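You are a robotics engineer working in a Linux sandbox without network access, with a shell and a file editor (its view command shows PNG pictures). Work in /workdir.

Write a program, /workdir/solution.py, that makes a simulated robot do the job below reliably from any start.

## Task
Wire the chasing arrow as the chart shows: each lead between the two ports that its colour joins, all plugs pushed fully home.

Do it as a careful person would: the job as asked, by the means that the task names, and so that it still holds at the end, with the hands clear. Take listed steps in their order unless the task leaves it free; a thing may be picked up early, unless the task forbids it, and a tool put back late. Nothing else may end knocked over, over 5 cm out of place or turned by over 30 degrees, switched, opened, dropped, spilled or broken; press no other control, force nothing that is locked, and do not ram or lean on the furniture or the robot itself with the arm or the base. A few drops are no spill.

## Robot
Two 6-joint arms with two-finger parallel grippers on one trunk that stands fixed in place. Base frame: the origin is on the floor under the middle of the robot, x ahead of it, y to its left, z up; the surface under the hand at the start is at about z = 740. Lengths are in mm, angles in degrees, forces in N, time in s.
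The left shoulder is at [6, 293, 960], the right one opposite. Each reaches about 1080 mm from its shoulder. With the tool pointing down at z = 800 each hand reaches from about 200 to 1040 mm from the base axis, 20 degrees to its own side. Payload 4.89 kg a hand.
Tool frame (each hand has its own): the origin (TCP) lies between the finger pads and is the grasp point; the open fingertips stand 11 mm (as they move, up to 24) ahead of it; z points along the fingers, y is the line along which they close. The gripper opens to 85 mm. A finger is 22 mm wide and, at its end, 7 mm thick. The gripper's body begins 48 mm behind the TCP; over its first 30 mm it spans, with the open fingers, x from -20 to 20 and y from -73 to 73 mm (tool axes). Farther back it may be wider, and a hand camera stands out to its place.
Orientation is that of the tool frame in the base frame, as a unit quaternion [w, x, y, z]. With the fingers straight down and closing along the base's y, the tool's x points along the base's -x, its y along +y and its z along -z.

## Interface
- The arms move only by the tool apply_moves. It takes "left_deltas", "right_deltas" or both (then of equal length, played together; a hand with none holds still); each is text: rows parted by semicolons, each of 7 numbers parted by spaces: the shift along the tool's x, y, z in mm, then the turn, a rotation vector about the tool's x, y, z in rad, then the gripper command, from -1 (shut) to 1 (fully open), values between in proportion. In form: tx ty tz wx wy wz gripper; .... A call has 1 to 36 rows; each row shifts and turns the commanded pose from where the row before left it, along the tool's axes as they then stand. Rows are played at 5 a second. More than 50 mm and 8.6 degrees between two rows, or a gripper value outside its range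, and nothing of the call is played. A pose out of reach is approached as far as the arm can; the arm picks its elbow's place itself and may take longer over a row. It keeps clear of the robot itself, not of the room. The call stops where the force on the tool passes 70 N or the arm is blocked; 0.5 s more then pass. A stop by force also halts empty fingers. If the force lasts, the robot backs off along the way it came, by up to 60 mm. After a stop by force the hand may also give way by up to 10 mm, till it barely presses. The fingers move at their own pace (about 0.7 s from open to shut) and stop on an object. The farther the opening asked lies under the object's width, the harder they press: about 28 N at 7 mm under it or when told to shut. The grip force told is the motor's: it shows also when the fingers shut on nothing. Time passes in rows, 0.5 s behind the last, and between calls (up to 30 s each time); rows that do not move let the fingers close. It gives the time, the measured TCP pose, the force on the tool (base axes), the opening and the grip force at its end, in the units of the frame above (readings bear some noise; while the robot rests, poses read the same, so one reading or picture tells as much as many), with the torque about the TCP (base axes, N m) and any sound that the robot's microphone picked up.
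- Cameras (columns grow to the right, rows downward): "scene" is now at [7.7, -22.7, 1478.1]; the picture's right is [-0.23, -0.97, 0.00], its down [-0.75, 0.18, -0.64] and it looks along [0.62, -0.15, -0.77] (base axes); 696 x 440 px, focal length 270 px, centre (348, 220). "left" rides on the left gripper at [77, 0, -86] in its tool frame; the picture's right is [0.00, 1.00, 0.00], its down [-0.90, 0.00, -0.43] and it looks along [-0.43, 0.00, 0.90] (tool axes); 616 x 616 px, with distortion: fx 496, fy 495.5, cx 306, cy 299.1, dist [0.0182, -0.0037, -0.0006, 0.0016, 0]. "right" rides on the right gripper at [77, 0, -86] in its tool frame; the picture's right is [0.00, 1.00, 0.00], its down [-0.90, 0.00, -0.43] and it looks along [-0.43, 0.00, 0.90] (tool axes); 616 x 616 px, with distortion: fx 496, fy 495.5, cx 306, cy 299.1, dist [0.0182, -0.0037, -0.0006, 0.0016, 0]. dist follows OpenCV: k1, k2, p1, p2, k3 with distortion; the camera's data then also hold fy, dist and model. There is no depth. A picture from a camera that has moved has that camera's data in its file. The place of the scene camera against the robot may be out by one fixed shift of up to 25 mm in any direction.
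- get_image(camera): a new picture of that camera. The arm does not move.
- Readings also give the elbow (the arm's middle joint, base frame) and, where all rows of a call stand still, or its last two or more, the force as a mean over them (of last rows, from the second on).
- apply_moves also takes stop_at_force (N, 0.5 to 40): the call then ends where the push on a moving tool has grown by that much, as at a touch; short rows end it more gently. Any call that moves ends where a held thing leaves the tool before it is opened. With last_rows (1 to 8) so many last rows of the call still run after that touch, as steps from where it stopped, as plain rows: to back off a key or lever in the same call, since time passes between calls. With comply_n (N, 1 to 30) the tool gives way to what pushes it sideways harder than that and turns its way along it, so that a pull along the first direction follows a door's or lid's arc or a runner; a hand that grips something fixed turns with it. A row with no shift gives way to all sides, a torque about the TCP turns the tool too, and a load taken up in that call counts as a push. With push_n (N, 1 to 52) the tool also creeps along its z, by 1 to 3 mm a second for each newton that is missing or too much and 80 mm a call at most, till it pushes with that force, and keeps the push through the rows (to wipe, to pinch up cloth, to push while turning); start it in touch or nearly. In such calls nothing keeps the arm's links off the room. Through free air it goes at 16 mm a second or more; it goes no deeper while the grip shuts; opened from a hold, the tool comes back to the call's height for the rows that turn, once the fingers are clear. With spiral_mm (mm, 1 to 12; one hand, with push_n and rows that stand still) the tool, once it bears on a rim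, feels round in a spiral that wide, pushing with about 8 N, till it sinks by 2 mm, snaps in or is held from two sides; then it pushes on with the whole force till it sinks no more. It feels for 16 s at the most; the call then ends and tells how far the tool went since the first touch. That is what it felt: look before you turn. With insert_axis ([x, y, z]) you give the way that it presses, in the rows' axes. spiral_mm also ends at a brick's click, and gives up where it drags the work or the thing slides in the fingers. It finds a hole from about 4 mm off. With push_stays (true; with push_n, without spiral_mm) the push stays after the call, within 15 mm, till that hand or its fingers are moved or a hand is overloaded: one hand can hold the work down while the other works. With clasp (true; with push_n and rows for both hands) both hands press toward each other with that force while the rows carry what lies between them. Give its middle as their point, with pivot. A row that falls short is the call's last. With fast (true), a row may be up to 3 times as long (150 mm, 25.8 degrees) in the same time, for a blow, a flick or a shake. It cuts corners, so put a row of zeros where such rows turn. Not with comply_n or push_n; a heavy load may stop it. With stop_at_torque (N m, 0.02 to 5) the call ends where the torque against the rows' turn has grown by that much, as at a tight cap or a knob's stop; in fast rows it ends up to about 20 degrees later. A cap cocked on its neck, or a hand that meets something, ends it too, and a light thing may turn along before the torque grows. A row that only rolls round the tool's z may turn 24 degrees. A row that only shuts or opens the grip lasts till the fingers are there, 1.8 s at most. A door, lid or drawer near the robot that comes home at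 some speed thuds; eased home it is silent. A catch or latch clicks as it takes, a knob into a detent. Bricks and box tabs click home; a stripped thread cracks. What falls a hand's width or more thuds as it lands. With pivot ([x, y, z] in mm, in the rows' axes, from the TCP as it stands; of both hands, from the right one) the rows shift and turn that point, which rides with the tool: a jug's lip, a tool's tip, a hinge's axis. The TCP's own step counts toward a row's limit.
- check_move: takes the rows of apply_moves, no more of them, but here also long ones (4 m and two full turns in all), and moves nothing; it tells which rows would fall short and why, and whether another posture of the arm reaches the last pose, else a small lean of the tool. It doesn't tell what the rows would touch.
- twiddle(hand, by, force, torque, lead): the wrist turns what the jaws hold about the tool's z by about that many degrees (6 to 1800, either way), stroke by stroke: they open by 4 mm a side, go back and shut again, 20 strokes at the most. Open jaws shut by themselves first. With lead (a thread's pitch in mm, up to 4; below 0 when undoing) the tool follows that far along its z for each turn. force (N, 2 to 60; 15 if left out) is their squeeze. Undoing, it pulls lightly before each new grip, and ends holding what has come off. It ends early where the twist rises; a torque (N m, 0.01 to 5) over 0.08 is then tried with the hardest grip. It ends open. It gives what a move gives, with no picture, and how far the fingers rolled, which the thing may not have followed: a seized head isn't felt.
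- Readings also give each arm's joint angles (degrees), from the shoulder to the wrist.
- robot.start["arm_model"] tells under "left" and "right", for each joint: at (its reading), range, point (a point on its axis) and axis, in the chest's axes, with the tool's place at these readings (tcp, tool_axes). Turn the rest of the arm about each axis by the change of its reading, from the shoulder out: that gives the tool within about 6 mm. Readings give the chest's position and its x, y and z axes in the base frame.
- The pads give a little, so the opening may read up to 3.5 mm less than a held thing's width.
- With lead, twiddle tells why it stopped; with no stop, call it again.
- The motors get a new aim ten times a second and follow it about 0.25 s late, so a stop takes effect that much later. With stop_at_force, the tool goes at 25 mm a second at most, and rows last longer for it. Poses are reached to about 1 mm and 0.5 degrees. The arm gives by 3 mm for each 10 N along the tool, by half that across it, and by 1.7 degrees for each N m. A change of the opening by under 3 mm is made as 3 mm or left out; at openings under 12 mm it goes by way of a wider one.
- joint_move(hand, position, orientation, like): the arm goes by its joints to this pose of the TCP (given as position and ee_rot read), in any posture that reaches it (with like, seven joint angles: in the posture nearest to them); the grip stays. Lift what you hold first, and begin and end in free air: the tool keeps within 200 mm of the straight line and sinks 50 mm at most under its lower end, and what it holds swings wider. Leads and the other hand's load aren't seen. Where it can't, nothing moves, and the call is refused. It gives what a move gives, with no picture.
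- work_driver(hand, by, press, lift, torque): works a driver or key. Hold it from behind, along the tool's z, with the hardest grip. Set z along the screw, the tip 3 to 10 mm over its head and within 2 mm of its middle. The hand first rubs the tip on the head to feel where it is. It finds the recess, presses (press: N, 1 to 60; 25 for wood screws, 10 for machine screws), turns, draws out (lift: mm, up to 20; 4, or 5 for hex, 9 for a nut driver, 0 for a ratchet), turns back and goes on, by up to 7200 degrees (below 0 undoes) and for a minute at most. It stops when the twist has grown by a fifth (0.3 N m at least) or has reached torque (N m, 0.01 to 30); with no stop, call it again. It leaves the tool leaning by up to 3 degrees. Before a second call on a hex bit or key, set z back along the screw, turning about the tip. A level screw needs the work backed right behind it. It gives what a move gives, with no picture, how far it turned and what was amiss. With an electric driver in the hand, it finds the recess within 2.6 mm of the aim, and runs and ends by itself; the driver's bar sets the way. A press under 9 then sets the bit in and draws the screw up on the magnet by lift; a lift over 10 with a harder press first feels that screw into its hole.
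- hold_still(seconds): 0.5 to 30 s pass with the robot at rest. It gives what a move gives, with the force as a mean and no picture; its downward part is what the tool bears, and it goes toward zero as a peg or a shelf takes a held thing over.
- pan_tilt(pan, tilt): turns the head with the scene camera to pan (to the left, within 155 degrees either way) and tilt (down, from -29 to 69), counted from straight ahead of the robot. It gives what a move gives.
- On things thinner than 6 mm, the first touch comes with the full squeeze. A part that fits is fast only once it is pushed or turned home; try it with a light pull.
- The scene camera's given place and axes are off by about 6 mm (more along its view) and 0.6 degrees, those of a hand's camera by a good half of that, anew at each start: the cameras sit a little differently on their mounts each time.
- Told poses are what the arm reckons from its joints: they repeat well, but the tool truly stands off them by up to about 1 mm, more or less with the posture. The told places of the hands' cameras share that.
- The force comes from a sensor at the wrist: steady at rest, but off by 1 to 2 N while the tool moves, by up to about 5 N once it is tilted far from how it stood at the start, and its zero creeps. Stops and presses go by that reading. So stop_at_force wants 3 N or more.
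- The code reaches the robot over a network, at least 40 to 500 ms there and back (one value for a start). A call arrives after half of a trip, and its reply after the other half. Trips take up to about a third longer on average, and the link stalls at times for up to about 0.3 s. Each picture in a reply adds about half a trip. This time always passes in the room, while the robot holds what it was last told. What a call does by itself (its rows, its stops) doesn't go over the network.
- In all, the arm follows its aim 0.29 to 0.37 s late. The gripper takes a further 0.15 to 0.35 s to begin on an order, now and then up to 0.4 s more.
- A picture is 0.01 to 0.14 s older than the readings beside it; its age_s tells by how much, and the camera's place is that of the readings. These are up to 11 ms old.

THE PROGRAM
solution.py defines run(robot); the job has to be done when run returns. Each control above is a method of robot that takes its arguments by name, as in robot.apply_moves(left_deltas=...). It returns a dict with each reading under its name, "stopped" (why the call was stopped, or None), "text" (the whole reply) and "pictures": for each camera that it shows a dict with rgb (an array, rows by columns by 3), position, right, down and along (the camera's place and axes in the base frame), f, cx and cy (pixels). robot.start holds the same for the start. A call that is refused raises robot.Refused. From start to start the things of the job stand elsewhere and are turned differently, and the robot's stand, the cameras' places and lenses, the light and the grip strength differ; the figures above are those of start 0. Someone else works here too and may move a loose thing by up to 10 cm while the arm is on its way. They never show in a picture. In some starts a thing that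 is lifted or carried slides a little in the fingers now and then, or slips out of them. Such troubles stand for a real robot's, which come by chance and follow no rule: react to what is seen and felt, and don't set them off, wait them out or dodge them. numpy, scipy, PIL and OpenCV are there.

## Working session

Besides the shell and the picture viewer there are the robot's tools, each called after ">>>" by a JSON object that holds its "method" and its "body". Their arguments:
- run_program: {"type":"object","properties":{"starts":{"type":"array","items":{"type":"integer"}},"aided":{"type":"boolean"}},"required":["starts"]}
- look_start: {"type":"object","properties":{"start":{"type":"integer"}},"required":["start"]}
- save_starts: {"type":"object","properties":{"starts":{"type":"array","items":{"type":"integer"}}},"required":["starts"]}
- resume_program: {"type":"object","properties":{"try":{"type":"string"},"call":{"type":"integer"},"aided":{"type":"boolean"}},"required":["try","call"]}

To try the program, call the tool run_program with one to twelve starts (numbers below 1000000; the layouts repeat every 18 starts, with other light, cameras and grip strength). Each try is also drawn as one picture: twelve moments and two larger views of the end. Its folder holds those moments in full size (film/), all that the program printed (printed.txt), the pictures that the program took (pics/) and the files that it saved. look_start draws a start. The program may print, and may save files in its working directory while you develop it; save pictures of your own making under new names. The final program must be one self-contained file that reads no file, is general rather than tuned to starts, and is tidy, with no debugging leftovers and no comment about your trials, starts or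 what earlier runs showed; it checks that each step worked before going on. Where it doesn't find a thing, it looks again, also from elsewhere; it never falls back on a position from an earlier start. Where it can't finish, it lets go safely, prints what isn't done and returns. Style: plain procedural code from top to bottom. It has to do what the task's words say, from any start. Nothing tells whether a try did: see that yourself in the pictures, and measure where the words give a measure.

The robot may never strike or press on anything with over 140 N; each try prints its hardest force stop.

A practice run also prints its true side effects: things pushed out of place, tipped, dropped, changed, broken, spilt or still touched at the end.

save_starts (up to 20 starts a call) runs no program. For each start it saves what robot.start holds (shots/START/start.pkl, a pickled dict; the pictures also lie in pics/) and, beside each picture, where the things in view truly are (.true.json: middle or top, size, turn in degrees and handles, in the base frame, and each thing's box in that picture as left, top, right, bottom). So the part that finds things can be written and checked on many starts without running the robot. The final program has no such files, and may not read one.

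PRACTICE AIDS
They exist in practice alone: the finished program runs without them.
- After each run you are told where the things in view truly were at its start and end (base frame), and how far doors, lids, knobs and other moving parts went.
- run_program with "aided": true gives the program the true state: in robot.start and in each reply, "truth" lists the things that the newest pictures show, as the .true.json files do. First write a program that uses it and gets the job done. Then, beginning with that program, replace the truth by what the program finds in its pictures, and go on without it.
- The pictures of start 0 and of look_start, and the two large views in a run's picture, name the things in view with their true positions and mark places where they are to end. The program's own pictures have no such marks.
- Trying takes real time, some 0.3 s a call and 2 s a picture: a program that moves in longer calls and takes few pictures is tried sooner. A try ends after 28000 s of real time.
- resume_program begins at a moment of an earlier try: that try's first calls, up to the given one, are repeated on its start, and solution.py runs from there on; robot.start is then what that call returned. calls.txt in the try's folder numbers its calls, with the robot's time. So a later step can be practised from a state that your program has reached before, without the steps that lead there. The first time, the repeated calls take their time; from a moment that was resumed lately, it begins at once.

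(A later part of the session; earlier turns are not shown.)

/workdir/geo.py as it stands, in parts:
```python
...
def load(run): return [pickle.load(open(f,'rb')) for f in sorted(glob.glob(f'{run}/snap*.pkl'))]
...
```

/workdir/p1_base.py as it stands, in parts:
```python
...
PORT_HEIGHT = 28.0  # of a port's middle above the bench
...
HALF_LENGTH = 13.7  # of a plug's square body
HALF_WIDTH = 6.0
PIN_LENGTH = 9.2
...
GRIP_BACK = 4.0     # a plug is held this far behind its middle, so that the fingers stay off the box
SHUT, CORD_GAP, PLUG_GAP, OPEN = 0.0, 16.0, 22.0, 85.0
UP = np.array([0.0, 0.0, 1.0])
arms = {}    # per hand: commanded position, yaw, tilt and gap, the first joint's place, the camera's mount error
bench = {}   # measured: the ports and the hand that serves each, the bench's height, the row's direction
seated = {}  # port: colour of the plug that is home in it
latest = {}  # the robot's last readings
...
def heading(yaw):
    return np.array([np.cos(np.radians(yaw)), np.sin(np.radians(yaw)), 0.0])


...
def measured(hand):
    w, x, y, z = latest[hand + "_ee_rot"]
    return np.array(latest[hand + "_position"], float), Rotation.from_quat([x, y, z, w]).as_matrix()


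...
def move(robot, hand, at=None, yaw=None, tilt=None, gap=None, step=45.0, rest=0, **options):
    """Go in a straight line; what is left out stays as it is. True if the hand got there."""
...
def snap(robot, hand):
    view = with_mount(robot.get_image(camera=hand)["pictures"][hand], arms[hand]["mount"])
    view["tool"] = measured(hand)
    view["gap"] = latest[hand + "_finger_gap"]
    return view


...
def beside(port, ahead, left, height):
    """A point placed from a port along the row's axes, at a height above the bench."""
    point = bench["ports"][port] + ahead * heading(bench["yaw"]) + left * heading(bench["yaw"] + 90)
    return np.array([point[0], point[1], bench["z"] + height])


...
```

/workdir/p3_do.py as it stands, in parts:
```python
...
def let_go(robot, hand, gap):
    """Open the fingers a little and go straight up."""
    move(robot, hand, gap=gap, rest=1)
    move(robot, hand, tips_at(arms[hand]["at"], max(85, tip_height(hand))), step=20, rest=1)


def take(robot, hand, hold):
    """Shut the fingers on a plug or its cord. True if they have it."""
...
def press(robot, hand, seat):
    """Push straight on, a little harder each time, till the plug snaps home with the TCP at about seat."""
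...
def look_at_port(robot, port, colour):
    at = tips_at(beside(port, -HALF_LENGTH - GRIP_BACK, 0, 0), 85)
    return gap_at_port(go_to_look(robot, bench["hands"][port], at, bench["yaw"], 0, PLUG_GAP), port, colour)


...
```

>>> {"method": "run_program", "body": {"starts": [13,18,20,21,22,25,26,28,12,14,15,17], "aided": true}}

```text
start 13: the program ran to its end; ended at 624 s after 296 calls; force stops 0; side effects: none; picture: runs/019_start13/film.png
truly, at the start (base frame, mm): yellow lead middle [603.0, -111.0, 742.0]; yellow plug middle [613.0, 145.0, 746.0], turned -2.0 degrees; yellow plug middle [593.0, -367.0, 746.0], turned 178.0 degrees; blue lead middle [811.0, -345.0, 742.0]; blue plug middle [836.0, -90.0, 746.0], turned -4.0 degrees; blue plug middle [791.0, -600.0, 746.0], turned 175.0 degrees; red lead middle [808.0, -292.0, 743.0]; red plug middle [742.0, -48.0, 746.0], turned 6.0 degrees; red plug middle [848.0, -537.0, 746.0], turned 170.0 degrees; green lead middle [775.0, -234.0, 743.0]; green plug middle [806.0, 18.0, 746.0], turned 6.0 degrees; green plug middle [720.0, -484.0, 746.0], turned 171.0 degrees; black lead middle [624.0, 207.0, 742.0]; black plug middle [723.0, 232.0, 746.0], turned -102.0 degrees; black plug middle [704.0, 144.0, 746.0], turned -102.0 degrees
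truly, at the end (base frame, mm): yellow lead middle [770.0, -235.0, 757.0]; yellow plug middle [851.0, -36.0, 768.0], turned -90.0 degrees; yellow plug middle [851.0, -435.0, 768.0], turned -90.0 degrees; blue lead middle [810.0, -247.0, 751.0]; blue plug middle [851.0, -108.0, 769.0], turned -90.0 degrees; blue plug middle [851.0, -375.0, 768.0], turned -90.0 degrees; red lead middle [802.0, -176.0, 750.0]; red plug middle [850.0, 0.0, 768.0], turned -90.0 degrees; red plug middle [851.0, -315.0, 768.0], turned -90.0 degrees; green lead middle [723.0, -171.0, 749.0]; green plug middle [851.0, -72.0, 768.0], turned -90.0 degrees; green plug middle [851.0, -255.0, 768.0], turned -90.0 degrees; black lead middle [765.0, 125.0, 754.0]; black plug middle [851.0, 55.0, 768.0], turned -90.0 degrees
All ten plugs are home, as the chart shows.
end 623.8 calls 296 10

start 18: the program ran to its end; ended at 681 s after 311 calls; force stops 0; side effects: none; picture: runs/019_start18/film.png
truly, at the start (base frame, mm): yellow lead middle [474.0, -158.0, 742.0]; yellow plug middle [446.0, 97.0, 746.0], turned 7.0 degrees; yellow plug middle [503.0, -412.0, 746.0], turned -174.0 degrees; blue lead middle [567.0, -188.0, 742.0]; blue plug middle [531.0, 66.0, 746.0], turned 9.0 degrees; blue plug middle [604.0, -441.0, 746.0], turned -172.0 degrees; red lead middle [638.0, -259.0, 742.0]; red plug middle [627.0, -3.0, 746.0], turned 3.0 degrees; red plug middle [651.0, -515.0, 746.0], turned -178.0 degrees; green lead middle [711.0, -305.0, 742.0]; green plug middle [677.0, -51.0, 746.0], turned 7.0 degrees; green plug middle [744.0, -559.0, 746.0], turned -173.0 degrees; black lead middle [546.0, 118.0, 742.0]; black plug middle [611.0, 180.0, 746.0], turned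 -62.0 degrees; black plug middle [653.0, 101.0, 746.0], turned -62.0 degrees
truly, at the end (base frame, mm): yellow lead middle [670.0, -286.0, 760.0]; yellow plug middle [751.0, -86.0, 768.0], turned -90.0 degrees; yellow plug middle [751.0, -485.0, 768.0], turned -91.0 degrees; blue lead middle [631.0, -290.0, 751.0]; blue plug middle [751.0, -158.0, 768.0], turned -90.0 degrees; blue plug middle [751.0, -425.0, 768.0], turned -91.0 degrees; red lead middle [640.0, -206.0, 750.0]; red plug middle [751.0, -50.0, 768.0], turned -90.0 degrees; red plug middle [751.0, -365.0, 768.0], turned -91.0 degrees; green lead middle [622.0, -214.0, 751.0]; green plug middle [751.0, -122.0, 768.0], turned -90.0 degrees; green plug middle [750.0, -305.0, 768.0], turned -90.0 degrees; black lead middle [667.0, 89.0, 754.0]; black plug middle [751.0, 5.0, 768.0], turned -90.0 degrees
All ten plugs are home, as the chart shows.
end 681.2 calls 311 10

start 20: the program ran to its end; ended at 519 s after 276 calls; force stops 0; side effects: none; picture: runs/019_start20/film.png
truly, at the start (base frame, mm): yellow lead middle [439.0, -181.0, 742.0]; yellow plug middle [505.0, 63.0, 746.0], turned -6.0 degrees; yellow plug middle [388.0, -429.0, 746.0], turned 166.0 degrees; blue lead middle [474.0, -270.0, 743.0]; blue plug middle [434.0, -19.0, 746.0], turned 20.0 degrees; blue plug middle [483.0, -526.0, 746.0], turned -178.0 degrees; red lead middle [565.0, -259.0, 742.0]; red plug middle [541.0, -3.0, 746.0], turned 6.0 degrees; red plug middle [590.0, -514.0, 746.0], turned -175.0 degrees; green lead middle [625.0, -283.0, 742.0]; green plug middle [624.0, -27.0, 746.0], turned 0.0 degrees; green plug middle [625.0, -539.0, 746.0], turned -180.0 degrees; black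 lead middle [499.0, 130.0, 742.0]; black plug middle [577.0, 187.0, 746.0], turned -75.0 degrees; black plug middle [601.0, 100.0, 746.0], turned -75.0 degrees; wiring chart middle [889.0, 0.0, 873.0], turned -90.0 degrees
truly, at the end (base frame, mm): yellow lead middle [620.0, -285.0, 759.0]; yellow plug middle [701.0, -86.0, 768.0], turned -90.0 degrees; yellow plug middle [701.0, -485.0, 768.0], turned -90.0 degrees; blue lead middle [581.0, -295.0, 751.0]; blue plug middle [701.0, -158.0, 768.0], turned -90.0 degrees; blue plug middle [701.0, -425.0, 768.0], turned -90.0 degrees; red lead middle [590.0, -207.0, 752.0]; red plug middle [701.0, -50.0, 768.0], turned -90.0 degrees; red plug middle [701.0, -365.0, 768.0], turned -90.0 degrees; green lead middle [574.0, -203.0, 749.0]; green plug middle [701.0, -122.0, 768.0], turned -90.0 degrees; green plug middle [701.0, -305.0, 768.0], turned -90.0 degrees; black lead middle [615.0, 83.0, 754.0]; black plug middle [701.0, 145.0, 768.0], turned -90.0 degrees
All ten plugs are home, as the chart shows.
end 518.7 calls 276 10

start 21: the program ran to its end; ended at 623 s after 344 calls; force stops 0; side effects: none; picture: runs/019_start21/film.png
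truly, at the start (base frame, mm): yellow lead middle [517.0, -112.0, 742.0]; yellow plug middle [535.0, 143.0, 746.0], turned -4.0 degrees; yellow plug middle [500.0, -368.0, 746.0], turned 176.0 degrees; blue lead middle [630.0, -225.0, 743.0]; blue plug middle [579.0, 26.0, 746.0], turned 13.0 degrees; blue plug middle [676.0, -477.0, 746.0], turned -170.0 degrees; red lead middle [610.0, 33.0, 742.0]; red plug middle [611.0, 289.0, 746.0], turned -2.0 degrees; red plug middle [603.0, -223.0, 746.0], turned 178.0 degrees; green lead middle [655.0, -37.0, 742.0]; green plug middle [630.0, 217.0, 746.0], turned 3.0 degrees; green plug middle [695.0, -290.0, 746.0], turned -170.0 degrees; black lead middle [623.0, 308.0, 742.0]; black plug middle [705.0, 367.0, 746.0], turned -81.0 degrees; black plug middle [720.0, 278.0, 746.0], turned -81.0 degrees
truly, at the end (base frame, mm): yellow lead middle [669.0, -135.0, 759.0]; yellow plug middle [751.0, 64.0, 768.0], turned -89.0 degrees; yellow plug middle [750.0, -335.0, 768.0], turned -90.0 degrees; blue lead middle [633.0, -152.0, 751.0]; blue plug middle [751.0, -8.0, 768.0], turned -90.0 degrees; blue plug middle [750.0, -275.0, 768.0], turned -90.0 degrees; red lead middle [641.0, -55.0, 751.0]; red plug middle [751.0, 100.0, 768.0], turned -90.0 degrees; red plug middle [751.0, -215.0, 768.0], turned -90.0 degrees; green lead middle [643.0, -113.0, 751.0]; green plug middle [751.0, 28.0, 768.0], turned -90.0 degrees; green plug middle [751.0, -155.0, 768.0], turned -89.0 degrees; black lead middle [665.0, 225.0, 754.0]; black plug middle [751.0, 295.0, 768.0], turned -90.0 degrees
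All ten plugs are home, as the chart shows.
end 622.6 calls 344 10

start 22: the program ran to its end; ended at 485 s after 286 calls; force stops 0; side effects: none; picture: runs/019_start22/film.png
truly, at the start (base frame, mm): yellow lead middle [523.0, -64.0, 742.0]; yellow plug middle [533.0, 192.0, 746.0], turned -2.0 degrees; yellow plug middle [513.0, -320.0, 746.0], turned 178.0 degrees; blue lead middle [630.0, -72.0, 742.0]; blue plug middle [617.0, 184.0, 746.0], turned 4.0 degrees; blue plug middle [644.0, -328.0, 746.0], turned -177.0 degrees; red lead middle [656.0, 26.0, 743.0]; red plug middle [654.0, 282.0, 747.0], turned 1.0 degrees; red plug middle [659.0, -230.0, 746.0], turned -180.0 degrees; green lead middle [717.0, -85.0, 742.0]; green plug middle [719.0, 172.0, 746.0], turned -1.0 degrees; green plug middle [715.0, -341.0, 746.0], turned 179.0 degrees; black lead middle [607.0, 267.0, 742.0]; black plug middle [668.0, 347.0, 746.0], turned -63.0 degrees; black plug middle [709.0, 267.0, 746.0], turned -63.0 degrees
truly, at the end (base frame, mm): yellow lead middle [720.0, -135.0, 759.0]; yellow plug middle [801.0, 64.0, 767.0], turned -90.0 degrees; yellow plug middle [800.0, -335.0, 768.0], turned -90.0 degrees; blue lead middle [681.0, -146.0, 751.0]; blue plug middle [801.0, -8.0, 767.0], turned -90.0 degrees; blue plug middle [801.0, -275.0, 768.0], turned -90.0 degrees; red lead middle [689.0, -55.0, 750.0]; red plug middle [801.0, 100.0, 768.0], turned -90.0 degrees; red plug middle [800.0, -215.0, 768.0], turned -90.0 degrees; green lead middle [672.0, -64.0, 750.0]; green plug middle [801.0, 28.0, 768.0], turned -90.0 degrees; green plug middle [801.0, -155.0, 768.0], turned -90.0 degrees; black lead middle [715.0, 225.0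, 754.0]; black plug middle [801.0, 295.0, 768.0], turned -90.0 degrees
All ten plugs are home, as the chart shows.
end 484.5 calls 286 10

start 25: the program ran to its end; ended at 541 s after 301 calls; force stops 0; side effects: none; picture: runs/019_start25/film.png
truly, at the start (base frame, mm): yellow lead middle [543.0, -53.0, 742.0]; yellow plug middle [485.0, 197.0, 746.0], turned 15.0 degrees; yellow plug middle [611.0, -299.0, 746.0], turned -163.0 degrees; blue lead middle [565.0, -196.0, 743.0]; blue plug middle [551.0, 53.0, 746.0], turned 16.0 degrees; blue plug middle [625.0, -435.0, 746.0], turned -153.0 degrees; red lead middle [634.0, -107.0, 742.0]; red plug middle [602.0, 147.0, 746.0], turned 8.0 degrees; red plug middle [667.0, -361.0, 746.0], turned -173.0 degrees; green lead middle [685.0, -111.0, 742.0]; green plug middle [652.0, 143.0, 746.0], turned 7.0 degrees; green plug middle [717.0, -365.0, 746.0], turned -173.0 degrees; black lead middle [614.0, 204.0, 742.0]; black plug middle [689.0, 258.0, 746.0], turned -71.0 degrees; black plug middle [718.0, 173.0, 746.0], turned -71.0 degrees
truly, at the end (base frame, mm): yellow lead middle [719.0, -186.0, 759.0]; yellow plug middle [801.0, 14.0, 768.0], turned -90.0 degrees; yellow plug middle [800.0, -385.0, 768.0], turned -90.0 degrees; blue lead middle [680.0, -191.0, 751.0]; blue plug middle [801.0, -58.0, 768.0], turned -90.0 degrees; blue plug middle [800.0, -325.0, 768.0], turned -90.0 degrees; red lead middle [689.0, -107.0, 752.0]; red plug middle [801.0, 50.0, 768.0], turned -90.0 degrees; red plug middle [800.0, -265.0, 768.0], turned -90.0 degrees; green lead middle [673.0, -109.0, 749.0]; green plug middle [801.0, -22.0, 768.0], turned -90.0 degrees; green plug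 middle [800.0, -205.0, 768.0], turned -90.0 degrees; black lead middle [717.0, 188.0, 754.0]; black plug middle [801.0, 245.0, 768.0], turned -90.0 degrees; black plug middle [801.0, 105.0, 768.0], turned -90.0 degrees
All ten plugs are home, as the chart shows.
end 541.1 calls 301 10

start 26: the program ran to its end; ended at 550 s after 312 calls; force stops 0; side effects: none; picture: runs/019_start26/film.png
truly, at the start (base frame, mm): yellow lead middle [521.0, -195.0, 742.0]; yellow plug middle [582.0, 54.0, 746.0], turned -13.0 degrees; yellow plug middle [460.0, -444.0, 746.0], turned 166.0 degrees; blue lead middle [599.0, -252.0, 742.0]; blue plug middle [634.0, 2.0, 746.0], turned -5.0 degrees; blue plug middle [563.0, -506.0, 746.0], turned 171.0 degrees; red lead middle [682.0, -280.0, 742.0]; red plug middle [685.0, -30.0, 746.0], turned 12.0 degrees; red plug middle [698.0, -533.0, 746.0], turned -178.0 degrees; green lead middle [693.0, -179.0, 743.0]; green plug middle [632.0, 67.0, 746.0], turned 13.0 degrees; green plug middle [751.0, -426.0, 746.0], turned -171.0 degrees; black lead middle [621.0, 167.0, 742.0]; black plug middle [720.0, 192.0, 746.0], turned -102.0 degrees; black plug middle [701.0, 104.0, 746.0], turned -102.0 degrees
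truly, at the end (base frame, mm): yellow lead middle [720.0, -284.0, 759.0]; yellow plug middle [801.0, -86.0, 767.0], turned -90.0 degrees; yellow plug middle [801.0, -485.0, 768.0], turned -90.0 degrees; blue lead middle [681.0, -295.0, 751.0]; blue plug middle [801.0, -158.0, 768.0], turned -90.0 degrees; blue plug middle [801.0, -425.0, 768.0], turned -90.0 degrees; red lead middle [691.0, -207.0, 750.0]; red plug middle [801.0, -50.0, 768.0], turned -90.0 degrees; red plug middle [801.0, -365.0, 768.0], turned -90.0 degrees; green lead middle [672.0, -215.0, 750.0]; green plug middle [801.0, -122.0, 768.0], turned -90.0 degrees; green plug middle [800.0, -305.0, 767.0], turned -90.0 degrees; black lead middle [715.0, 75.0, 754.0]; black plug middle [801.0, 145.0, 768.0], turned -90.0 degrees; black plug middle [801.0, 5.0, 768.0], turned -90.0 degrees
All ten plugs are home, as the chart shows.
end 550.1 calls 312 10

start 28: the program ran to its end; ended at 738 s after 360 calls; force stops 0; side effects: none; picture: runs/019_start28/film.png
truly, at the start (base frame, mm): yellow lead middle [523.0, -107.0, 742.0]; yellow plug middle [540.0, 138.0, 746.0], turned 14.0 degrees; yellow plug middle [501.0, -356.0, 746.0], turned -177.0 degrees; blue lead middle [650.0, -259.0, 742.0]; blue plug middle [669.0, -5.0, 746.0], turned 0.0 degrees; blue plug middle [637.0, -513.0, 746.0], turned 176.0 degrees; red lead middle [645.0, -102.0, 743.0]; red plug middle [618.0, 150.0, 746.0], turned 8.0 degrees; red plug middle [681.0, -353.0, 746.0], turned 179.0 degrees; green lead middle [529.0, -112.0, 743.0]; green plug middle [501.0, 142.0, 746.0], turned 7.0 degrees; green plug middle [567.0, -365.0, 746.0], turned -173.0 degrees; black lead middle [497.0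, 225.0, 742.0]; black plug middle [571.0, 295.0, 746.0], turned -73.0 degrees; black plug middle [598.0, 209.0, 746.0], turned -73.0 degrees
truly, at the end (base frame, mm): yellow lead middle [620.0, -182.0, 758.0]; yellow plug middle [701.0, 14.0, 768.0], turned -90.0 degrees; yellow plug middle [701.0, -385.0, 768.0], turned -90.0 degrees; blue lead middle [582.0, -200.0, 750.0]; blue plug middle [701.0, -58.0, 768.0], turned -90.0 degrees; blue plug middle [700.0, -325.0, 768.0], turned -90.0 degrees; red lead middle [595.0, -96.0, 750.0]; red plug middle [701.0, 50.0, 768.0], turned -90.0 degrees; red plug middle [701.0, -265.0, 768.0], turned -90.0 degrees; green lead middle [572.0, -113.0, 753.0]; green plug middle [701.0, -22.0, 768.0], turned -90.0 degrees; green plug middle [701.0, -205.0, 768.0], turned -90.0 degrees; black lead middle [615.0, 175.0, 754.0]; black plug middle [701.0, 245.0, 768.0], turned -90.0 degrees
All ten plugs are home, as the chart shows.
end 738.1 calls 360 10

start 12: the program ran to its end; ended at 607 s after 317 calls; force stops 0; side effects: none; picture: runs/019_start12/film.png
truly, at the start (base frame, mm): yellow lead middle [469.0, -59.0, 742.0]; yellow plug middle [436.0, 195.0, 746.0], turned 8.0 degrees; yellow plug middle [502.0, -313.0, 746.0], turned -173.0 degrees; blue lead middle [561.0, -159.0, 742.0]; blue plug middle [569.0, 97.0, 746.0], turned -1.0 degrees; blue plug middle [555.0, -415.0, 746.0], turned 178.0 degrees; red lead middle [695.0, -56.0, 742.0]; red plug middle [672.0, 199.0, 746.0], turned 6.0 degrees; red plug middle [719.0, -311.0, 746.0], turned -175.0 degrees; green lead middle [724.0, -207.0, 742.0]; green plug middle [699.0, 48.0, 746.0], turned 5.0 degrees; green plug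 middle [747.0, -462.0, 746.0], turned -175.0 degrees; black lead middle [571.0, 275.0, 742.0]; black plug middle [642.0, 347.0, 746.0], turned -71.0 degrees; black plug middle [672.0, 262.0, 746.0], turned -71.0 degrees; wiring chart middle [950.0, 150.0, 873.0], turned -90.0 degrees
truly, at the end (base frame, mm): yellow lead middle [670.0, -136.0, 760.0]; yellow plug middle [751.0, 64.0, 768.0], turned -90.0 degrees; yellow plug middle [751.0, -334.0, 768.0], turned -91.0 degrees; blue lead middle [631.0, -129.0, 752.0]; blue plug middle [751.0, -8.0, 768.0], turned -90.0 degrees; blue plug middle [750.0, -275.0, 768.0], turned -90.0 degrees; red lead middle [641.0, -57.0, 750.0]; red plug middle [751.0, 100.0, 768.0], turned -90.0 degrees; red plug middle [751.0, -215.0, 768.0], turned -90.0 degrees; green lead middle [631.0, -93.0, 752.0]; green plug middle [751.0, 28.0, 768.0], turned -90.0 degrees; green plug middle [751.0, -155.0, 768.0], turned -90.0 degrees; black lead middle [665.0, 225.0, 754.0]; black plug middle [751.0, 295.0, 768.0], turned -90.0 degrees; black plug middle [751.0, 155.0, 768.0], turned -90.0 degrees
All ten plugs are home, as the chart shows.
end 607.1 calls 317 10

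start 14: the program ran to its end; ended at 618 s after 332 calls; force stops 0; side effects: none; picture: runs/019_start14/film.png
truly, at the start (base frame, mm): yellow lead middle [567.0, -208.0, 743.0]; yellow plug middle [515.0, 42.0, 746.0], turned 5.0 degrees; yellow plug middle [605.0, -460.0, 746.0], turned -171.0 degrees; blue lead middle [480.0, -145.0, 742.0]; blue plug middle [471.0, 111.0, 746.0], turned 3.0 degrees; blue plug middle [492.0, -401.0, 746.0], turned -178.0 degrees; red lead middle [570.0, -54.0, 742.0]; red plug middle [630.0, 195.0, 746.0], turned -12.0 degrees; red plug middle [513.0, -303.0, 746.0], turned 175.0 degrees; green lead middle [607.0, -45.0, 743.0]; green plug middle [558.0, 197.0, 746.0], turned -10.0 degrees; green plug middle [677.0, -287.0, 746.0], turned -165.0 degrees; black lead middle [527.0, 326.0, 742.0]; black plug middle [618.0, 369.0, 746.0], turned -91.0 degrees; black plug middle [616.0, 279.0, 746.0], turned -91.0 degrees; wiring chart middle [889.0, 150.0, 873.0], turned -90.0 degrees
truly, at the end (base frame, mm): yellow lead middle [620.0, -136.0, 757.0]; yellow plug middle [701.0, 64.0, 768.0], turned -90.0 degrees; yellow plug middle [701.0, -334.0, 767.0], turned -91.0 degrees; blue lead middle [580.0, -143.0, 753.0]; blue plug middle [701.0, -8.0, 768.0], turned -90.0 degrees; blue plug middle [700.0, -275.0, 768.0], turned -90.0 degrees; red lead middle [590.0, -55.0, 750.0]; red plug middle [701.0, 100.0, 768.0], turned -90.0 degrees; red plug middle [701.0, -215.0, 768.0], turned -90.0 degrees; green lead middle [573.0, -55.0, 750.0]; green plug middle [701.0, 28.0, 768.0], turned -90.0 degrees; green plug middle [701.0, -155.0, 768.0], turned -90.0 degrees; black lead middle [615.0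, 225.0, 754.0]; black plug middle [701.0, 295.0, 768.0], turned -90.0 degrees; black plug middle [701.0, 155.0, 768.0], turned -90.0 degrees
All ten plugs are home, as the chart shows.
end 617.6 calls 332 10

start 15: the program ran to its end; ended at 987 s after 540 calls; force stops 0; side effects: none; picture: runs/019_start15/film.png
truly, at the start (base frame, mm): yellow lead middle [462.0, -268.0, 742.0]; yellow plug middle [420.0, -15.0, 746.0], turned 10.0 degrees; yellow plug middle [504.0, -520.0, 746.0], turned -171.0 degrees; blue lead middle [644.0, -383.0, 744.0]; blue plug middle [658.0, -133.0, 749.0], turned 11.0 degrees; blue plug middle [638.0, -636.0, 746.0], turned 179.0 degrees; red lead middle [612.0, -294.0, 743.0]; red plug middle [577.0, -44.0, 746.0], turned 2.0 degrees; red plug middle [674.0, -540.0, 746.0], turned -171.0 degrees; green lead middle [621.0, -294.0, 742.0]; green plug middle [667.0, -42.0, 746.0], turned -11.0 degrees; green plug middle [577.0, -547.0, 746.0], turned 173.0 degrees; black lead middle [556.0, 51.0, 742.0]; black plug middle [643.0, 103.0, 746.0], turned -86.0 degrees; black plug middle [650.0, 13.0, 746.0], turned -86.0 degrees; wiring chart middle [896.0, -15.0, 873.0], turned -90.0 degrees
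truly, at the end (base frame, mm): yellow lead middle [620.0, -286.0, 759.0]; yellow plug middle [701.0, -86.0, 768.0], turned -90.0 degrees; yellow plug middle [700.0, -485.0, 768.0], turned -91.0 degrees; blue lead middle [596.0, -261.0, 752.0]; blue plug middle [701.0, -158.0, 768.0], turned -90.0 degrees; blue plug middle [700.0, -425.0, 768.0], turned -91.0 degrees; red lead middle [593.0, -214.0, 752.0]; red plug middle [701.0, -50.0, 768.0], turned -90.0 degrees; red plug middle [701.0, -365.0, 768.0], turned -130.0 degrees; green lead middle [581.0, -206.0, 750.0]; green plug middle [701.0, -122.0, 768.0], turned -90.0 degrees; green plug middle [700.0, -305.0, 768.0], turned -89.0 degrees; black lead middle [615.0, 75.0, 754.0]; black plug middle [701.0, 145.0, 768.0], turned -90.0 degrees
All ten plugs are home, as the chart shows.
end 987.1 calls 540 10

start 17: the program ran to its end; ended at 703 s after 322 calls; force stops 0; side effects: none; picture: runs/019_start17/film.png
truly, at the start (base frame, mm): yellow lead middle [576.0, -103.0, 742.0]; yellow plug middle [559.0, 153.0, 746.0], turned 4.0 degrees; yellow plug middle [595.0, -358.0, 746.0], turned -176.0 degrees; blue lead middle [767.0, -165.0, 742.0]; blue plug middle [747.0, 84.0, 746.0], turned -7.0 degrees; blue plug middle [787.0, -410.0, 746.0], turned 164.0 degrees; red lead middle [672.0, 9.0, 742.0]; red plug middle [663.0, 265.0, 746.0], turned 3.0 degrees; red plug middle [683.0, -247.0, 746.0], turned -178.0 degrees; green lead middle [776.0, -39.0, 743.0]; green plug middle [765.0, 214.0, 746.0], turned -1.0 degrees; green plug middle [748.0, -287.0, 746.0], turned 163.0 degrees; black lead middle [661.0, 411.0, 742.0]; black plug middle [755.0, 448.0, 746.0], turned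 -95.0 degrees; black plug middle [747.0, 359.0, 746.0], turned -95.0 degrees
truly, at the end (base frame, mm): yellow lead middle [719.0, -85.0, 760.0]; yellow plug middle [801.0, 115.0, 769.0], turned -91.0 degrees; yellow plug middle [800.0, -284.0, 768.0], turned -91.0 degrees; blue lead middle [691.0, -58.0, 753.0]; blue plug middle [801.0, 42.0, 768.0], turned -90.0 degrees; blue plug middle [799.0, -225.0, 768.0], turned -90.0 degrees; red lead middle [691.0, -6.0, 751.0]; red plug middle [801.0, 150.0, 768.0], turned -90.0 degrees; red plug middle [801.0, -165.0, 768.0], turned -90.0 degrees; green lead middle [672.0, -27.0, 751.0]; green plug middle [801.0, 78.0, 768.0], turned -90.0 degrees; green plug middle [801.0, -105.0, 768.0], turned -90.0 degrees; black lead middle [715.0, 276.0, 753.0]
All ten plugs are home, as the chart shows.
end 702.4 calls 322 10
```

```bash
cd /workdir; python3 rep.py '019_*' | cut -c1-200
```

```text
019_start12 All ten plugs are home, as the chart shows.
end 607.1 calls 317 10 {'sq': 10, 'B': 0, 'C': 2} gaps -0.61 1.12
019_start13 All ten plugs are home, as the chart shows.
end 623.8 calls 296 10 {'sq': 10, 'B': 0, 'C': 1} gaps -0.65 1.17
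  335    #158 right STOP: the force on the tool changed by as much as was asked; the c | heard snap [846.4, -254.3, 788.0] F [-1.1, 0.0, -2.7] gap 12.2 42.7 []
  493    #226 right STOP: the force on the tool changed by as much as was asked; the c | heard snap [846.7, -434.5, 788.2] F [-1.2, 0.4, -1.5] gap 12.2 42.7 []
019_start14 All ten plugs are home, as the chart shows.
end 617.6 calls 332 10 {'sq': 10, 'B': 3, 'C': 1} gaps -0.37 1.18
  192 #109 v16 held_offsets [1.0, 0.75] true ahead 5.0 side -0.1 drop 20.1 (exp 19.4) tilt 95 dyaw 0
  199    #113 right STOP: the force on the tool changed by as much as was asked; the c | heard snap [695.8, -334.5, 786.0] F [-3.2, -1.5, -0.8] gap 12.0 42.2 []
019_start15 All ten plugs are home, as the chart shows.
end 987.1 calls 540 10 {'sq': 13, 'B': 2, 'C': 10} gaps -0.47 0.86
  117 #77 v10 survey 8 views, 9/10 plugs, worst 0.92
  169 #106 v19 survey 8 views, 9/10 plugs, worst 0.92
  227 #141 v30 survey 8 views, 9/9 plugs, worst 0.70
  336 #195 v42 find_holds r blue u,v [-128.03, -565.92] yaw -82 m 0.96 cov 0 -> []
  345 #200 v45 find_holds r blue u,v [-127.92, -566.08] yaw -82 m 0.96 cov 0 -> []
  354 #205 v48 find_holds r green u,v [-141.76, -543.36] yaw -91 m 0.97 cov 0 -> []
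  363 #210 v51 find_holds r green u,v [-141.89, -543.54] yaw -91 m 0.96 cov 0 -> []
  700 #382 v90 held_offsets [1.25, 5.0] true ahead 3.9 side 0.0 drop 16.6 (exp 19.4) tilt 72 dyaw 0
  706    #386 right STOP: the force on the tool changed by as much as was asked; the c | heard None [692.6, -364.4, 791.1] F [-2.0, 0.3, -0.2] gap 11.9 32.7 []
  710 #387 v90 press False None depth -4.6
  711    #389 right STOP: it sank and bears again, or is held from two sides; the comm | heard None [691.6, -364.9, 791.1] F [-1.0, 2.6, -0.3] gap 11.9 32.8 [[1.2, -1.2, 2.8]]
  721    #391 right STOP: the force on the tool changed by as much as was asked; the c | heard None [693.0, -364.9, 790.5] F [-6.1, 1.1, 2.5] gap 11.9 32.8 []
  724 #392 v90 press False None depth -4.0
  741 #401 v91 look_at_port ('B', 'red') None true [659.0, -261.0, 750.0] -48.0 81 port [714.6, -364.1, 769.1]
  764 #413 v95 held_offsets [5.5, 4.5] true ahead 4.7 side -0.4 drop 14.0 (exp 19.4) tilt 82 dyaw -97
  776 #419 v95 press False None depth -5.1
  778    #421 right STOP: it sank and bears again, or is held from two sides; the comm | heard None [690.8, -364.8, 787.5] F [-0.7, 0.9, -0.3] gap 11.9 32.9 [[2.0, -0.1, 0.2]]
  788    #423 right STOP: the force on the tool changed by as much as was asked; the c | heard None [692.3, -364.2, 787.4] F [-2.2, 0.6, 1.9] gap 11.9 33.4 []
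  791 #424 v95 press False None depth -4.7
  810 #433 v96 look_at_port ('B', 'red') None true [634.0, -227.0, 747.0] -133.0 87 port [714.6, -364.1, 769.1]
019_start17 All ten plugs are home, as the chart shows.
end 702.4 calls 322 10 {'sq': 10, 'B': 1, 'C': 2} gaps -0.48 0.85
  144    #74 left STOP: the force on the tool changed by as much as was asked; the c | heard None [691.1, 140.0, 804.4] F [0.6, -2.7, 0.1] gap 3.6 25.5 []
  338 #158 v27 survey 2 views, 6/6 plugs, worst 0.84
  516    #233 left STOP: the force on the tool changed by as much as was asked; the c | heard None [788.9, 114.3, 787.2] F [-1.0, 1.1, 1.5] gap 12.0 25.7 []
  521 #234 v44 press False None depth -8.3
  522    #236 left STOP: it sank and bears again, or is held from two sides; the comm | heard None [793.3, 114.1, 788.2] F [-0.3, -1.0, -0.5] gap 12.0 26.1 [[4.2, 0.2, 1.0]]
  692 #318 v67 look_at_port ('C', 'blue') 1.62 true [799.0, -225.0, 768.0] -90.0 89 port [815.7, -225.2, 768.6]
019_start18 All ten plugs are home, as the chart shows.
end 681.2 calls 311 10 {'sq': 10, 'B': 0, 'C': 2} gaps -0.65 1.19
  290    #134 right STOP: the force on the tool changed by as much as was asked; the c | heard snap [747.1, -364.5, 787.7] F [0.3, 0.0, -3.7] gap 12.0 22.5 []
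  386    #176 right STOP: the force on the tool changed by as much as was asked; the c | heard snap [746.4, -424.9, 787.0] F [-0.5, -0.8, -1.3] gap 12.0 21.7 []
  493    #220 right STOP: the force on the tool changed by as much as was asked; the c | heard snap [746.5, -484.6, 787.7] F [-5.2, -0.3, 1.1] gap 12.0 21.6 []
  667 #303 v62 look_at_port ('A', 'green') 1.49 true [750.0, -305.0, 768.0] -90.0 91 port [764.2, -304.2, 768.4]
019_start20 All ten plugs are home, as the chart shows.
end 518.7 calls 276 10 {'sq': 10, 'B': 0, 'C': 0} gaps -0.74 0.05
  139    #80 right STOP: the force on the tool changed by as much as was asked; the c | heard snap [696.3, -304.5, 788.6] F [-1.1, -0.4, 1.4] gap 12.0 40.7 []
019_start21 All ten plugs are home, as the chart shows.
end 622.6 calls 344 10 {'sq': 10, 'B': 5, 'C': 0} gaps -0.45 1.24
  234 #133 v22 survey 2 views, 7/7 plugs, worst 0.67
019_start22 All ten plugs are home, as the chart shows.
end 484.5 calls 286 10 {'sq': 10, 'B': 1, 'C': 0} gaps -0.2 0.83
  120    #76 right STOP: the force on the tool changed by as much as was asked; the c | heard snap [797.1, -154.7, 787.0] F [-6.9, 0.6, 2.8] gap 11.9 25.3 []
  292 #170 v31 held_offsets [-0.25, -0.5] true ahead 4.1 side 0.2 drop 20.6 (exp 19.5) tilt 94 dyaw -0
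  335 #191 v36 held_offsets [1.0, 0.0] true ahead 4.7 side -0.0 drop 20.8 (exp 19.8) tilt 94 dyaw 1
019_start25 All ten plugs are home, as the chart shows.
end 541.1 calls 301 10 {'sq': 10, 'B': 2, 'C': 0} gaps -0.35 1.3
  532 #295 v63 look_at_port ('B', 'red') 1.56 true [800.0, -265.0, 768.0] -90.0 91 port [815.0, -265.4, 768.3]
019_start26 All ten plugs are home, as the chart shows.
end 550.1 calls 312 10 {'sq': 10, 'B': 1, 'C': 0} gaps -0.63 1.21
019_start28 All ten plugs are home, as the chart shows.
end 738.1 calls 360 10 {'sq': 10, 'B': 1, 'C': 3} gaps -0.91 0.72
  231 #117 v17 survey 4 views, 9/9 plugs, worst 0.74
  290 #146 v25 survey 5 views, 8/8 plugs, worst 0.78
  345 #173 v32 survey 4 views, 7/7 plugs, worst 0.68
  421    #206 right STOP: the force on the tool changed by as much as was asked; the c | heard snap [696.4, -264.6, 787.9] F [0.7, 0.5, -1.4] gap 11.9 29.7 []
```

```bash
cd /workdir && cat > t_gap.py <<'EOF'
import re,glob,sys
for run in sorted(glob.glob('runs/'+sys.argv[1]),key=lambda r:int(r.split('start')[1])):
    d={}; pr=None
    for l in open(run+'/log.txt'):
        m=re.search(r'press \S+ \S+ depth (\S+)',l)
        if m: pr=float(m[1])
        m=re.search(r"look_at_port \('(\w+)', '(\w+)'\) (\S+)(?: true \[(\d+))?",l)
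        if m and m[3]!='None': d.setdefault(m[1],[pr]).append((float(m[3]),(int(m[4])-1)%50 if m[4] else 0))
    print(run[-7:],' '.join('%s:%.1f/%.1f%s>%.1f%s'%(p,v[0],v[1][0],{0:'',49:'*',48:'**'}.get(v[1][1],'?'),v[-1][0],{0:'',49:'*',48:'**'}.get(v[-1][1],'?')) for p,v in sorted(d.items())))
EOF
python3 t_gap.py '019_*'; grep -n "blue" runs/019_start17/log.txt | cut -c1-170
```

```text
start12 1:-0.4/-0.0>0.1 2:-0.2/-0.1>-0.2 3:-0.3/0.2>0.0 4:-1.3/-0.1>0.2 A:0.1/0.2>0.2 B:-0.3/0.2>0.5 C:-0.6/1.1*>1.0* D:0.4/-0.1>0.0 IN:-0.7/-0.6>-0.4 OUT:-0.7/-0.2>0.1
start13 1:-0.1/0.3*>0.2* 2:0.1/1.2>1.1 3:-0.1/0.9>1.0 4:1.5/0.2>-0.1 A:-0.1/0.7>1.1 B:0.2/0.7>0.5 C:-0.1/0.8>1.1 D:0.2/0.1>0.3 IN:-0.9/-0.4>-0.7 OUT:-0.1/-0.0>-0.0
start14 1:0.2/-0.1>0.1 2:1.0/0.1>0.2 3:-0.5/0.2>0.3 4:0.6/0.1>0.6 A:0.3/0.3>0.5 B:1.0/-0.0>0.1 C:0.6/1.2*>1.0* D:-0.2/0.9>0.7 IN:-0.0/-0.1>-0.1 OUT:0.2/-0.3>-0.4
start15 1:-0.9/-0.3>-0.2 2:0.0/-0.1>-0.3 3:-0.6/0.4>0.2 4:-1.1/-0.0>0.2 A:-0.6/0.7*>0.8* B:0.2/-0.0>-0.0 C:-0.5/0.4*>0.8* D:-0.0/0.9*>0.6* IN:0.4/-0.5>-0.3 OUT:0.3/-0.2>-0.4
start17 1:-0.1/-0.5>-0.2 2:0.9/0.0>-0.1 3:-0.2/0.4>0.4 4:0.7/0.1>-0.1 A:-0.3/0.8>0.6 B:-0.6/0.0>-0.2 C:-1.0/0.1>1.6** D:-1.2/0.8*>0.6* IN:-0.3/-0.1>-0.3 OUT:0.3/0.6>0.5
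start18 1:-0.0/-0.5>-0.7 2:-0.2/-0.4>-0.1 3:0.3/0.3>0.3 4:0.7/0.1>0.1 A:0.0/1.2*>1.5* B:0.5/0.4>0.1 C:-0.0/0.1>-0.0 D:0.1/0.4>0.4 IN:0.1/-0.1>-0.3 OUT:0.1/-0.6>-0.5
start20 1:0.1/-0.3>-0.4 2:-0.8/-0.4>-0.3 3:-0.1/-0.3>-0.3 4:-0.1/-0.0>-0.1 A:-0.2/-0.2>0.1 B:-0.1/-0.7>-0.5 C:0.5/-0.3>-0.2 D:0.5/-0.3>-0.2 IN:0.3/-0.3>-0.3 OUT:0.6/-0.6>-0.3
start21 1:-0.6/-0.4>-0.5 2:-0.0/-0.2>0.1 3:-0.4/0.5>0.5 4:-0.1/0.5>0.5 A:-0.3/0.6>0.5 B:-0.4/-0.2>-0.1 C:-0.8/1.2*>1.2* D:-0.7/0.9*>0.9* IN:0.5/-0.1>0.1 OUT:0.1/-0.1>0.1
start22 1:0.7/0.2>0.1 2:-0.7/0.2>-0.1 3:-0.6/-0.2>-0.1 4:0.1/0.3>0.3 A:-0.8/0.2>0.2 B:-1.4/0.6*>0.8* C:-0.9/0.5>0.4 D:-1.1/0.4*>0.6* IN:0.2/0.2>-0.1 OUT:-0.8/-0.0>-0.0
start25 1:0.6/0.3>0.4 2:0.6/0.2>0.5 3:0.2/0.5>0.5 4:-0.1/0.0>-0.3 A:-0.2/1.0*>0.6* B:-0.8/1.2*>1.6* C:-0.2/1.3*>1.1* D:0.1/0.8*>1.1* IN:0.7/-0.1>0.1 OUT:-0.0/-0.3>-0.1
start26 1:0.2/-0.2>-0.6 2:0.7/0.0>-0.1 3:0.8/0.1>0.2 4:-0.3/-0.4>-0.2 A:2.2/1.0*>1.2* B:1.0/-0.5>-0.3 C:1.2/0.3>0.3 D:1.4/0.6>0.3 IN:-0.3/-0.2>-0.3 OUT:0.5/-0.5>-0.3
start28 1:0.5/-0.4>-0.9 2:-1.0/-0.1>-0.2 3:-0.4/0.2>0.1 4:0.4/0.1>-0.1 A:0.7/0.7>0.6 B:0.3/-0.4>-0.2 C:0.1/0.5*>0.5* D:0.5/-0.3>-0.0 IN:0.2/-0.5>-0.3 OUT:-0.6/-0.3>-0.4
1:65 #39 v-1 read_chart {'black': ['OUT', 'IN'], 'red': ['1', 'B'], 'yellow': ['2', 'D'], 'green': ['3', 'A'], 'blue': ['4', 'C']} llllllrrrr
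3:75 #44 v2 find_holds r blue u,v [-27.79, -614.76] yaw -105 m 0.97 cov 0 -> ['SQ', 45, 250, 275, 300, 325, 350, 375]
8:117 #61 v4 look_at_port ('C', 'blue') 0.05 true [801.0, -225.0, 768.0] -90.0 91 port [815.7, -225.2, 768.6]
27:250 #118 v18 find_holds l blue u,v [-105.83, -50.46] yaw 65 m 0.97 cov 0 -> ['SQ', 155, 180, 205, 230, 255]
32:288 #134 v20 look_at_port ('4', 'blue') 0.06 true [801.0, 42.0, 768.0] -90.0 90 port [815.0, 41.1, 767.7]
95:681 #311 v64 look_at_port ('4', 'blue') -0.05 true [801.0, 42.0, 768.0] -90.0 90 port [815.0, 41.1, 767.7]
98:692 #318 v67 look_at_port ('C', 'blue') 1.62 true [799.0, -225.0, 768.0] -90.0 89 port [815.7, -225.2, 768.6]
```

```bash
cd /workdir && grep -B4 "look_at_port ('[BC]'" runs/019_start25/log.txt | cut -c1-170 | head -12; grep -B4 "look_at_port ('[C]'" runs/019_start21/log.txt | cut -c1-170 | head -5;  grep -B4 "look_at_port ('[A]'" runs/019_start26/log.txt | cut -c1-170 | head -5; grep -h "heard snap" runs/019_*/log.txt | grep None | awk '{print $3,$12}' | tr -d '[,' | sort -k1,1 -k2n | awk '{a[$1]=a[$1]" "$2} END{for(k in a)print k,a[k]}'
```

```text
109 #69 v7 take right s=0 True tip 1.3 gap 11.9 F 23.8
118 #72 v8 held_offsets [0.25, 0.25] true ahead 2.7 side 0.1 drop 19.4 (exp 19.3) tilt 91 dyaw -0
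125    #76 right STOP: None | heard snap [796.6, -265.0, 787.1] F [-12.0, 0.3, -1.9] gap 11.9 23.7 []
128 #77 v8 press True snap depth -0.8
133 #81 v9 look_at_port ('B', 'red') 1.18 true [800.0, -265.0, 768.0] -90.0 91 port [815.0, -265.4, 768.3]
--
218 #125 v20 take right s=0 True tip 1.8 gap 11.9 F 23.4
228 #128 v21 held_offsets [-1.5, -0.5] true ahead 3.0 side 0.3 drop 20.4 (exp 19.8) tilt 90 dyaw -0
237    #133 right STOP: None | heard snap [797.1, -324.6, 787.8] F [-19.0, 1.8, 1.1] gap 11.9 23.7 []
240 #134 v21 press True snap depth -0.2
244 #138 v22 look_at_port ('C', 'blue') 1.3 true [800.0, -325.0, 768.0] -90.0 90 port [815.0, -325.3, 768.4]
--
107 #69 v7 take right s=0 True tip 1.4 gap 12.0 F 29.8
118 #72 v8 held_offsets [0.5, 0.75] true ahead 3.5 side -0.4 drop 18.9 (exp 19.4) tilt 90 dyaw -0
125    #76 right STOP: None | heard snap [746.8, -274.6, 787.1] F [-13.6, 0.8, -2.0] gap 12.0 29.8 []
129 #77 v8 press True snap depth -0.8
133 #81 v9 look_at_port ('C', 'blue') 1.16 true [750.0, -275.0, 768.0] -90.0 90 port [764.9, -274.9, 768.3]
83 #62 v2 take right s=0 True tip 1.9 gap 11.8 F 26.0
90 #65 v3 held_offsets [-1.5, -2.25] true ahead 3.3 side 0.1 drop 20.7 (exp 19.9) tilt 93 dyaw 0
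101    #71 right STOP: None | heard snap [798.1, -304.9, 787.8] F [-18.0, -0.3, -0.6] gap 11.8 25.5 []
104 #72 v3 press True snap depth 2.2
108 #76 v4 look_at_port ('A', 'green') 1.02 true [800.0, -305.0, 767.0] -90.0 92 port [813.3, -304.9, 768.6]
left  F F F F F F F F F F F F F F F F F F F F F F F F F F F F F F F F F F F F F F F F F F F F F F F F F F F F F F F F F F F F F F F F F
right  F F F F F F F F F F F F F F F F F F F F F F F F F F F F F F F F F F F F F F F F F F F F F F
```

```bash
cd /workdir && cat > xh.py <<'EOF'

import pickle
def loadstate(run,i):
    d=pickle.load(open(f'/workdir/runs/{run}/v_{i:03d}.pkl','rb')); bench.update(d['bench']); arms.update(d['arms']); seated.clear(); seated.update(d['seated']); return d
class _R:
    def __init__(s,r): s.r=r; s.start=r.start; s.Refused=r.Refused; s.on=False; s.truth=None
    def apply_moves(s,**k):
        x=s.r.apply_moves(**k); h='left' if 'left_deltas' in k else 'right'
        if s.on: print(' cmd',arms[h]['at'].round(1),'->',x[h+'_position'],'F',x[h+'_force'],'g',x[h+'_finger_gap'],'STOP' if x['stopped'] else '',x.get('heard') or '')
        return x
    def get_image(s,**k):
        x=s.r.get_image(**k); s.truth=x.get('truth'); return x
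    def near(s,p,c):
        t=min([t for t in s.truth if t['name']==c+' plug'],key=lambda t:np.linalg.norm(t['centre']-p)); return t['centre'],t['tilt'],t['yaw']
    def __getattr__(s,n): return getattr(s.r,n)
EOF
cat > x3.py <<'EOF'
def run(robot):
    robot=_R(robot); latest.update(robot.start)
    loadstate('019_start25',8); hand='right'; port='B'; col='red'; arm=arms[hand]; forward=heading(bench['yaw'])
    P=bench['ports'][port]
    seat=P-(HALF_LENGTH+GRIP_BACK)*forward+19.3*UP; before=seat-(PIN_LENGTH+5)*forward; print(seat)
    move(robot, hand, [before[0], before[1], arm["at"][2]], stop_at_force=5); move(robot, hand, before, stop_at_force=5, rest=1)
    robot.on=True
    press(robot,hand,seat); snap(robot,hand); print(robot.near(P,col))
    move(robot,hand,gap=PLUG_GAP,rest=1); snap(robot,hand); print(robot.near(P,col))
    robot.on=False
    let_go(robot,hand,PLUG_GAP)
    gap=look_at_port(robot,port,col); print('gap',gap,robot.near(P,col))
    for beyond in (2,3.5,5):
        hold = {"point": beside(port, -gap - HALF_LENGTH - GRIP_BACK, 0, 0), "yaw": bench["yaw"], "gap": PLUG_GAP,
                "height": PORT_HEIGHT - HALF_WIDTH + 1, "width": 2 * HALF_WIDTH}
        take(robot,hand,hold); robot.on=True
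        move(robot,hand,rest=2)
        move(robot,hand,arm['at']+(gap+beyond)*forward,step=1,rest=2); snap(robot,hand); print(robot.near(P,col))
        move(robot,hand,measured(hand)[0]); robot.on=False
        let_go(robot,hand,PLUG_GAP)
        gap=look_at_port(robot,port,col); print('gap',gap,robot.near(P,col))
    robot.hold_still(seconds=30)
    gap=look_at_port(robot,port,col); print('gap',gap,robot.near(P,col))
EOF
cat p1_base.py p2_see.py p3_do.py xh.py x3.py > solution.py
```

```text
(no output)
```

>>> {"method": "resume_program", "body": {"try": "019_start25", "call": 72, "aided": true}}

```text
start 25: the program ran to its end; ended at 213 s after 57 calls; force stops 0; side effects: none; picture: runs/020_start25/film.png
truly, at the start (base frame, mm): yellow lead middle [543.0, -53.0, 742.0]; yellow plug middle [485.0, 197.0, 746.0], turned 15.0 degrees; yellow plug middle [611.0, -299.0, 746.0], turned -163.0 degrees; blue lead middle [565.0, -196.0, 743.0]; blue plug middle [551.0, 53.0, 746.0], turned 16.0 degrees; blue plug middle [625.0, -435.0, 746.0], turned -153.0 degrees; red lead middle [634.0, -107.0, 742.0]; red plug middle [602.0, 147.0, 746.0], turned 8.0 degrees; red plug middle [667.0, -361.0, 746.0], turned -173.0 degrees; green lead middle [685.0, -111.0, 742.0]; green plug middle [652.0, 143.0, 746.0], turned 7.0 degrees; green plug middle [717.0, -365.0, 746.0], turned -173.0 degrees; black lead middle [614.0, 204.0, 742.0]; black plug middle [689.0, 258.0, 746.0], turned -71.0 degrees; black plug middle [718.0, 173.0, 746.0], turned -71.0 degrees
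truly, at the end (base frame, mm): yellow lead middle [543.0, -53.0, 742.0]; yellow plug middle [485.0, 197.0, 746.0], turned 15.0 degrees; yellow plug middle [611.0, -299.0, 746.0], turned -163.0 degrees; blue lead middle [565.0, -196.0, 743.0]; blue plug middle [551.0, 53.0, 746.0], turned 16.0 degrees; blue plug middle [625.0, -435.0, 746.0], turned -153.0 degrees; red lead middle [642.0, -99.0, 749.0]; red plug middle [601.0, 141.0, 746.0], turned -5.0 degrees; red plug middle [800.0, -265.0, 768.0], turned -90.0 degrees; green lead middle [646.0, -75.0, 746.0]; green plug middle [645.0, 159.0, 746.0], turned -14.0 degrees; green plug middle [800.0, -205.0, 768.0], turned -90.0 degrees; black lead middle [614.0, 209.0, 742.0]; black plug middle [689.0, 258.0, 746.0], turned -71.0 degrees; black plug middle [718.0, 174.0, 746.0], turned -78.0 degrees; wiring chart middle [997.0, 94.0, 873.0], turned -91.0 degrees
[ 797.28305128 -265.46434201  787.55910068]
 cmd [ 792.3 -265.5  787.6] -> [790.9, -265.1, 787.6] F [-4.7, 0.9, -1.0] g 11.9  
 cmd [ 800.8 -265.5  787.6] -> [797.2, -264.7, 787.1] F [-11.1, 0.3, -2.5] g 11.9  snap
 cmd [ 797.2 -264.7  787.1] -> [797.1, -264.7, 787.1] F [2.8, -0.5, -2.4] g 11.9  
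([800.0, -265.0, 768.0], 91, -90.0)
 cmd [ 797.2 -264.7  787.1] -> [796.7, -264.7, 787.2] F [0.2, 0.2, -0.6] g 22.0  
([800.0, -265.0, 768.0], 91, -90.0)
gap 1.0480750543605701 ([800.0, -265.0, 768.0], 91, -90.0)
 cmd [ 796.6 -265.1  849.2] -> [796.4, -265.3, 849.3] F [0.1, -0.1, 0.0] g 22.0  
 cmd [ 799.6 -265.1  849.2] -> [799.4, -264.6, 849.1] F [0.1, 0.2, 0.0] g 22.0  
([800.0, -265.0, 768.0], 91, -90.0)
 cmd [ 799.4 -264.6  849.1] -> [799.4, -264.7, 849.2] F [0.0, 0.4, 0.0] g 22.0  
gap 1.1652794568957106 ([800.0, -265.0, 768.0], 91, -90.0)
 cmd [ 796.8 -265.3  849.2] -> [796.2, -265.3, 849.1] F [0.2, 0.5, 0.2] g 22.0  
 cmd [ 801.5 -265.3  849.2] -> [800.9, -266.1, 848.8] F [0.0, 0.3, 0.5] g 22.0  
([800.0, -265.0, 768.0], 91, -90.0)
 cmd [ 800.9 -266.1  848.8] -> [799.9, -266.7, 847.8] F [0.1, 0.4, 0.0] g 22.0  
gap 1.1588260759148596 ([800.0, -265.0, 768.0], 91, -90.0)
 cmd [ 796.4 -265.   849.2] -> [796.0, -265.2, 849.8] F [0.5, 0.3, -0.1] g 22.0  
 cmd [ 802.6 -265.   849.2] -> [802.7, -265.4, 849.1] F [-0.4, -0.1, 0.0] g 22.0  
([800.0, -265.0, 768.0], 91, -90.0)
 cmd [ 802.7 -265.4  849.1] -> [802.7, -265.4, 849.2] F [-0.3, 0.0, 0.7] g 22.0  
gap 1.1963503896767698 ([800.0, -265.0, 768.0], 91, -90.0)
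gap 1.2632323012129003 ([800.0, -265.0, 768.0], 91, -90.0)
```

```bash
cd /workdir && cat > x3.py <<'EOF'
def run(robot):
    robot=_R(robot); latest.update(robot.start)
    loadstate('019_start25',8); hand='right'; port='B'; col='red'; arm=arms[hand]; forward=heading(bench['yaw'])
    P=bench['ports'][port]
    seat=P-(HALF_LENGTH+GRIP_BACK)*forward+19.3*UP; before=seat-(PIN_LENGTH+5)*forward; print(seat)
    move(robot, hand, [before[0], before[1], arm["at"][2]], stop_at_force=5); move(robot, hand, before, stop_at_force=5, rest=1)
    robot.on=True
    for b in (-5,0,2,3.5,5,6.5,8):
        move(robot,hand,seat+b*forward,step=1,rest=2); snap(robot,hand); print(robot.near(P,col))
        if latest['right_force'][0]<-27: break
    move(robot,hand,measured(hand)[0]+0.5*forward,rest=2); snap(robot,hand); print(robot.near(P,col))
    move(robot,hand,gap=PLUG_GAP,rest=1); snap(robot,hand); print(robot.near(P,col))
    robot.on=False
    let_go(robot,hand,PLUG_GAP)
    gap=look_at_port(robot,port,col); print('gap',gap,robot.near(P,col))
    hold = {"point": beside(port, -gap - HALF_LENGTH - GRIP_BACK, 0, 0), "yaw": bench["yaw"], "gap": PLUG_GAP,
                "height": PORT_HEIGHT - HALF_WIDTH + 1, "width": 2 * HALF_WIDTH}
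    robot.on=True
    print(take(robot,hand,hold)); let_go(robot,hand,PLUG_GAP); robot.on=False
    robot.hold_still(seconds=30)
    gap=look_at_port(robot,port,col); print('gap',gap,robot.near(P,col))
EOF
cat p1_base.py p2_see.py p3_do.py xh.py x3.py > solution.py
```

```text
(no output)
```

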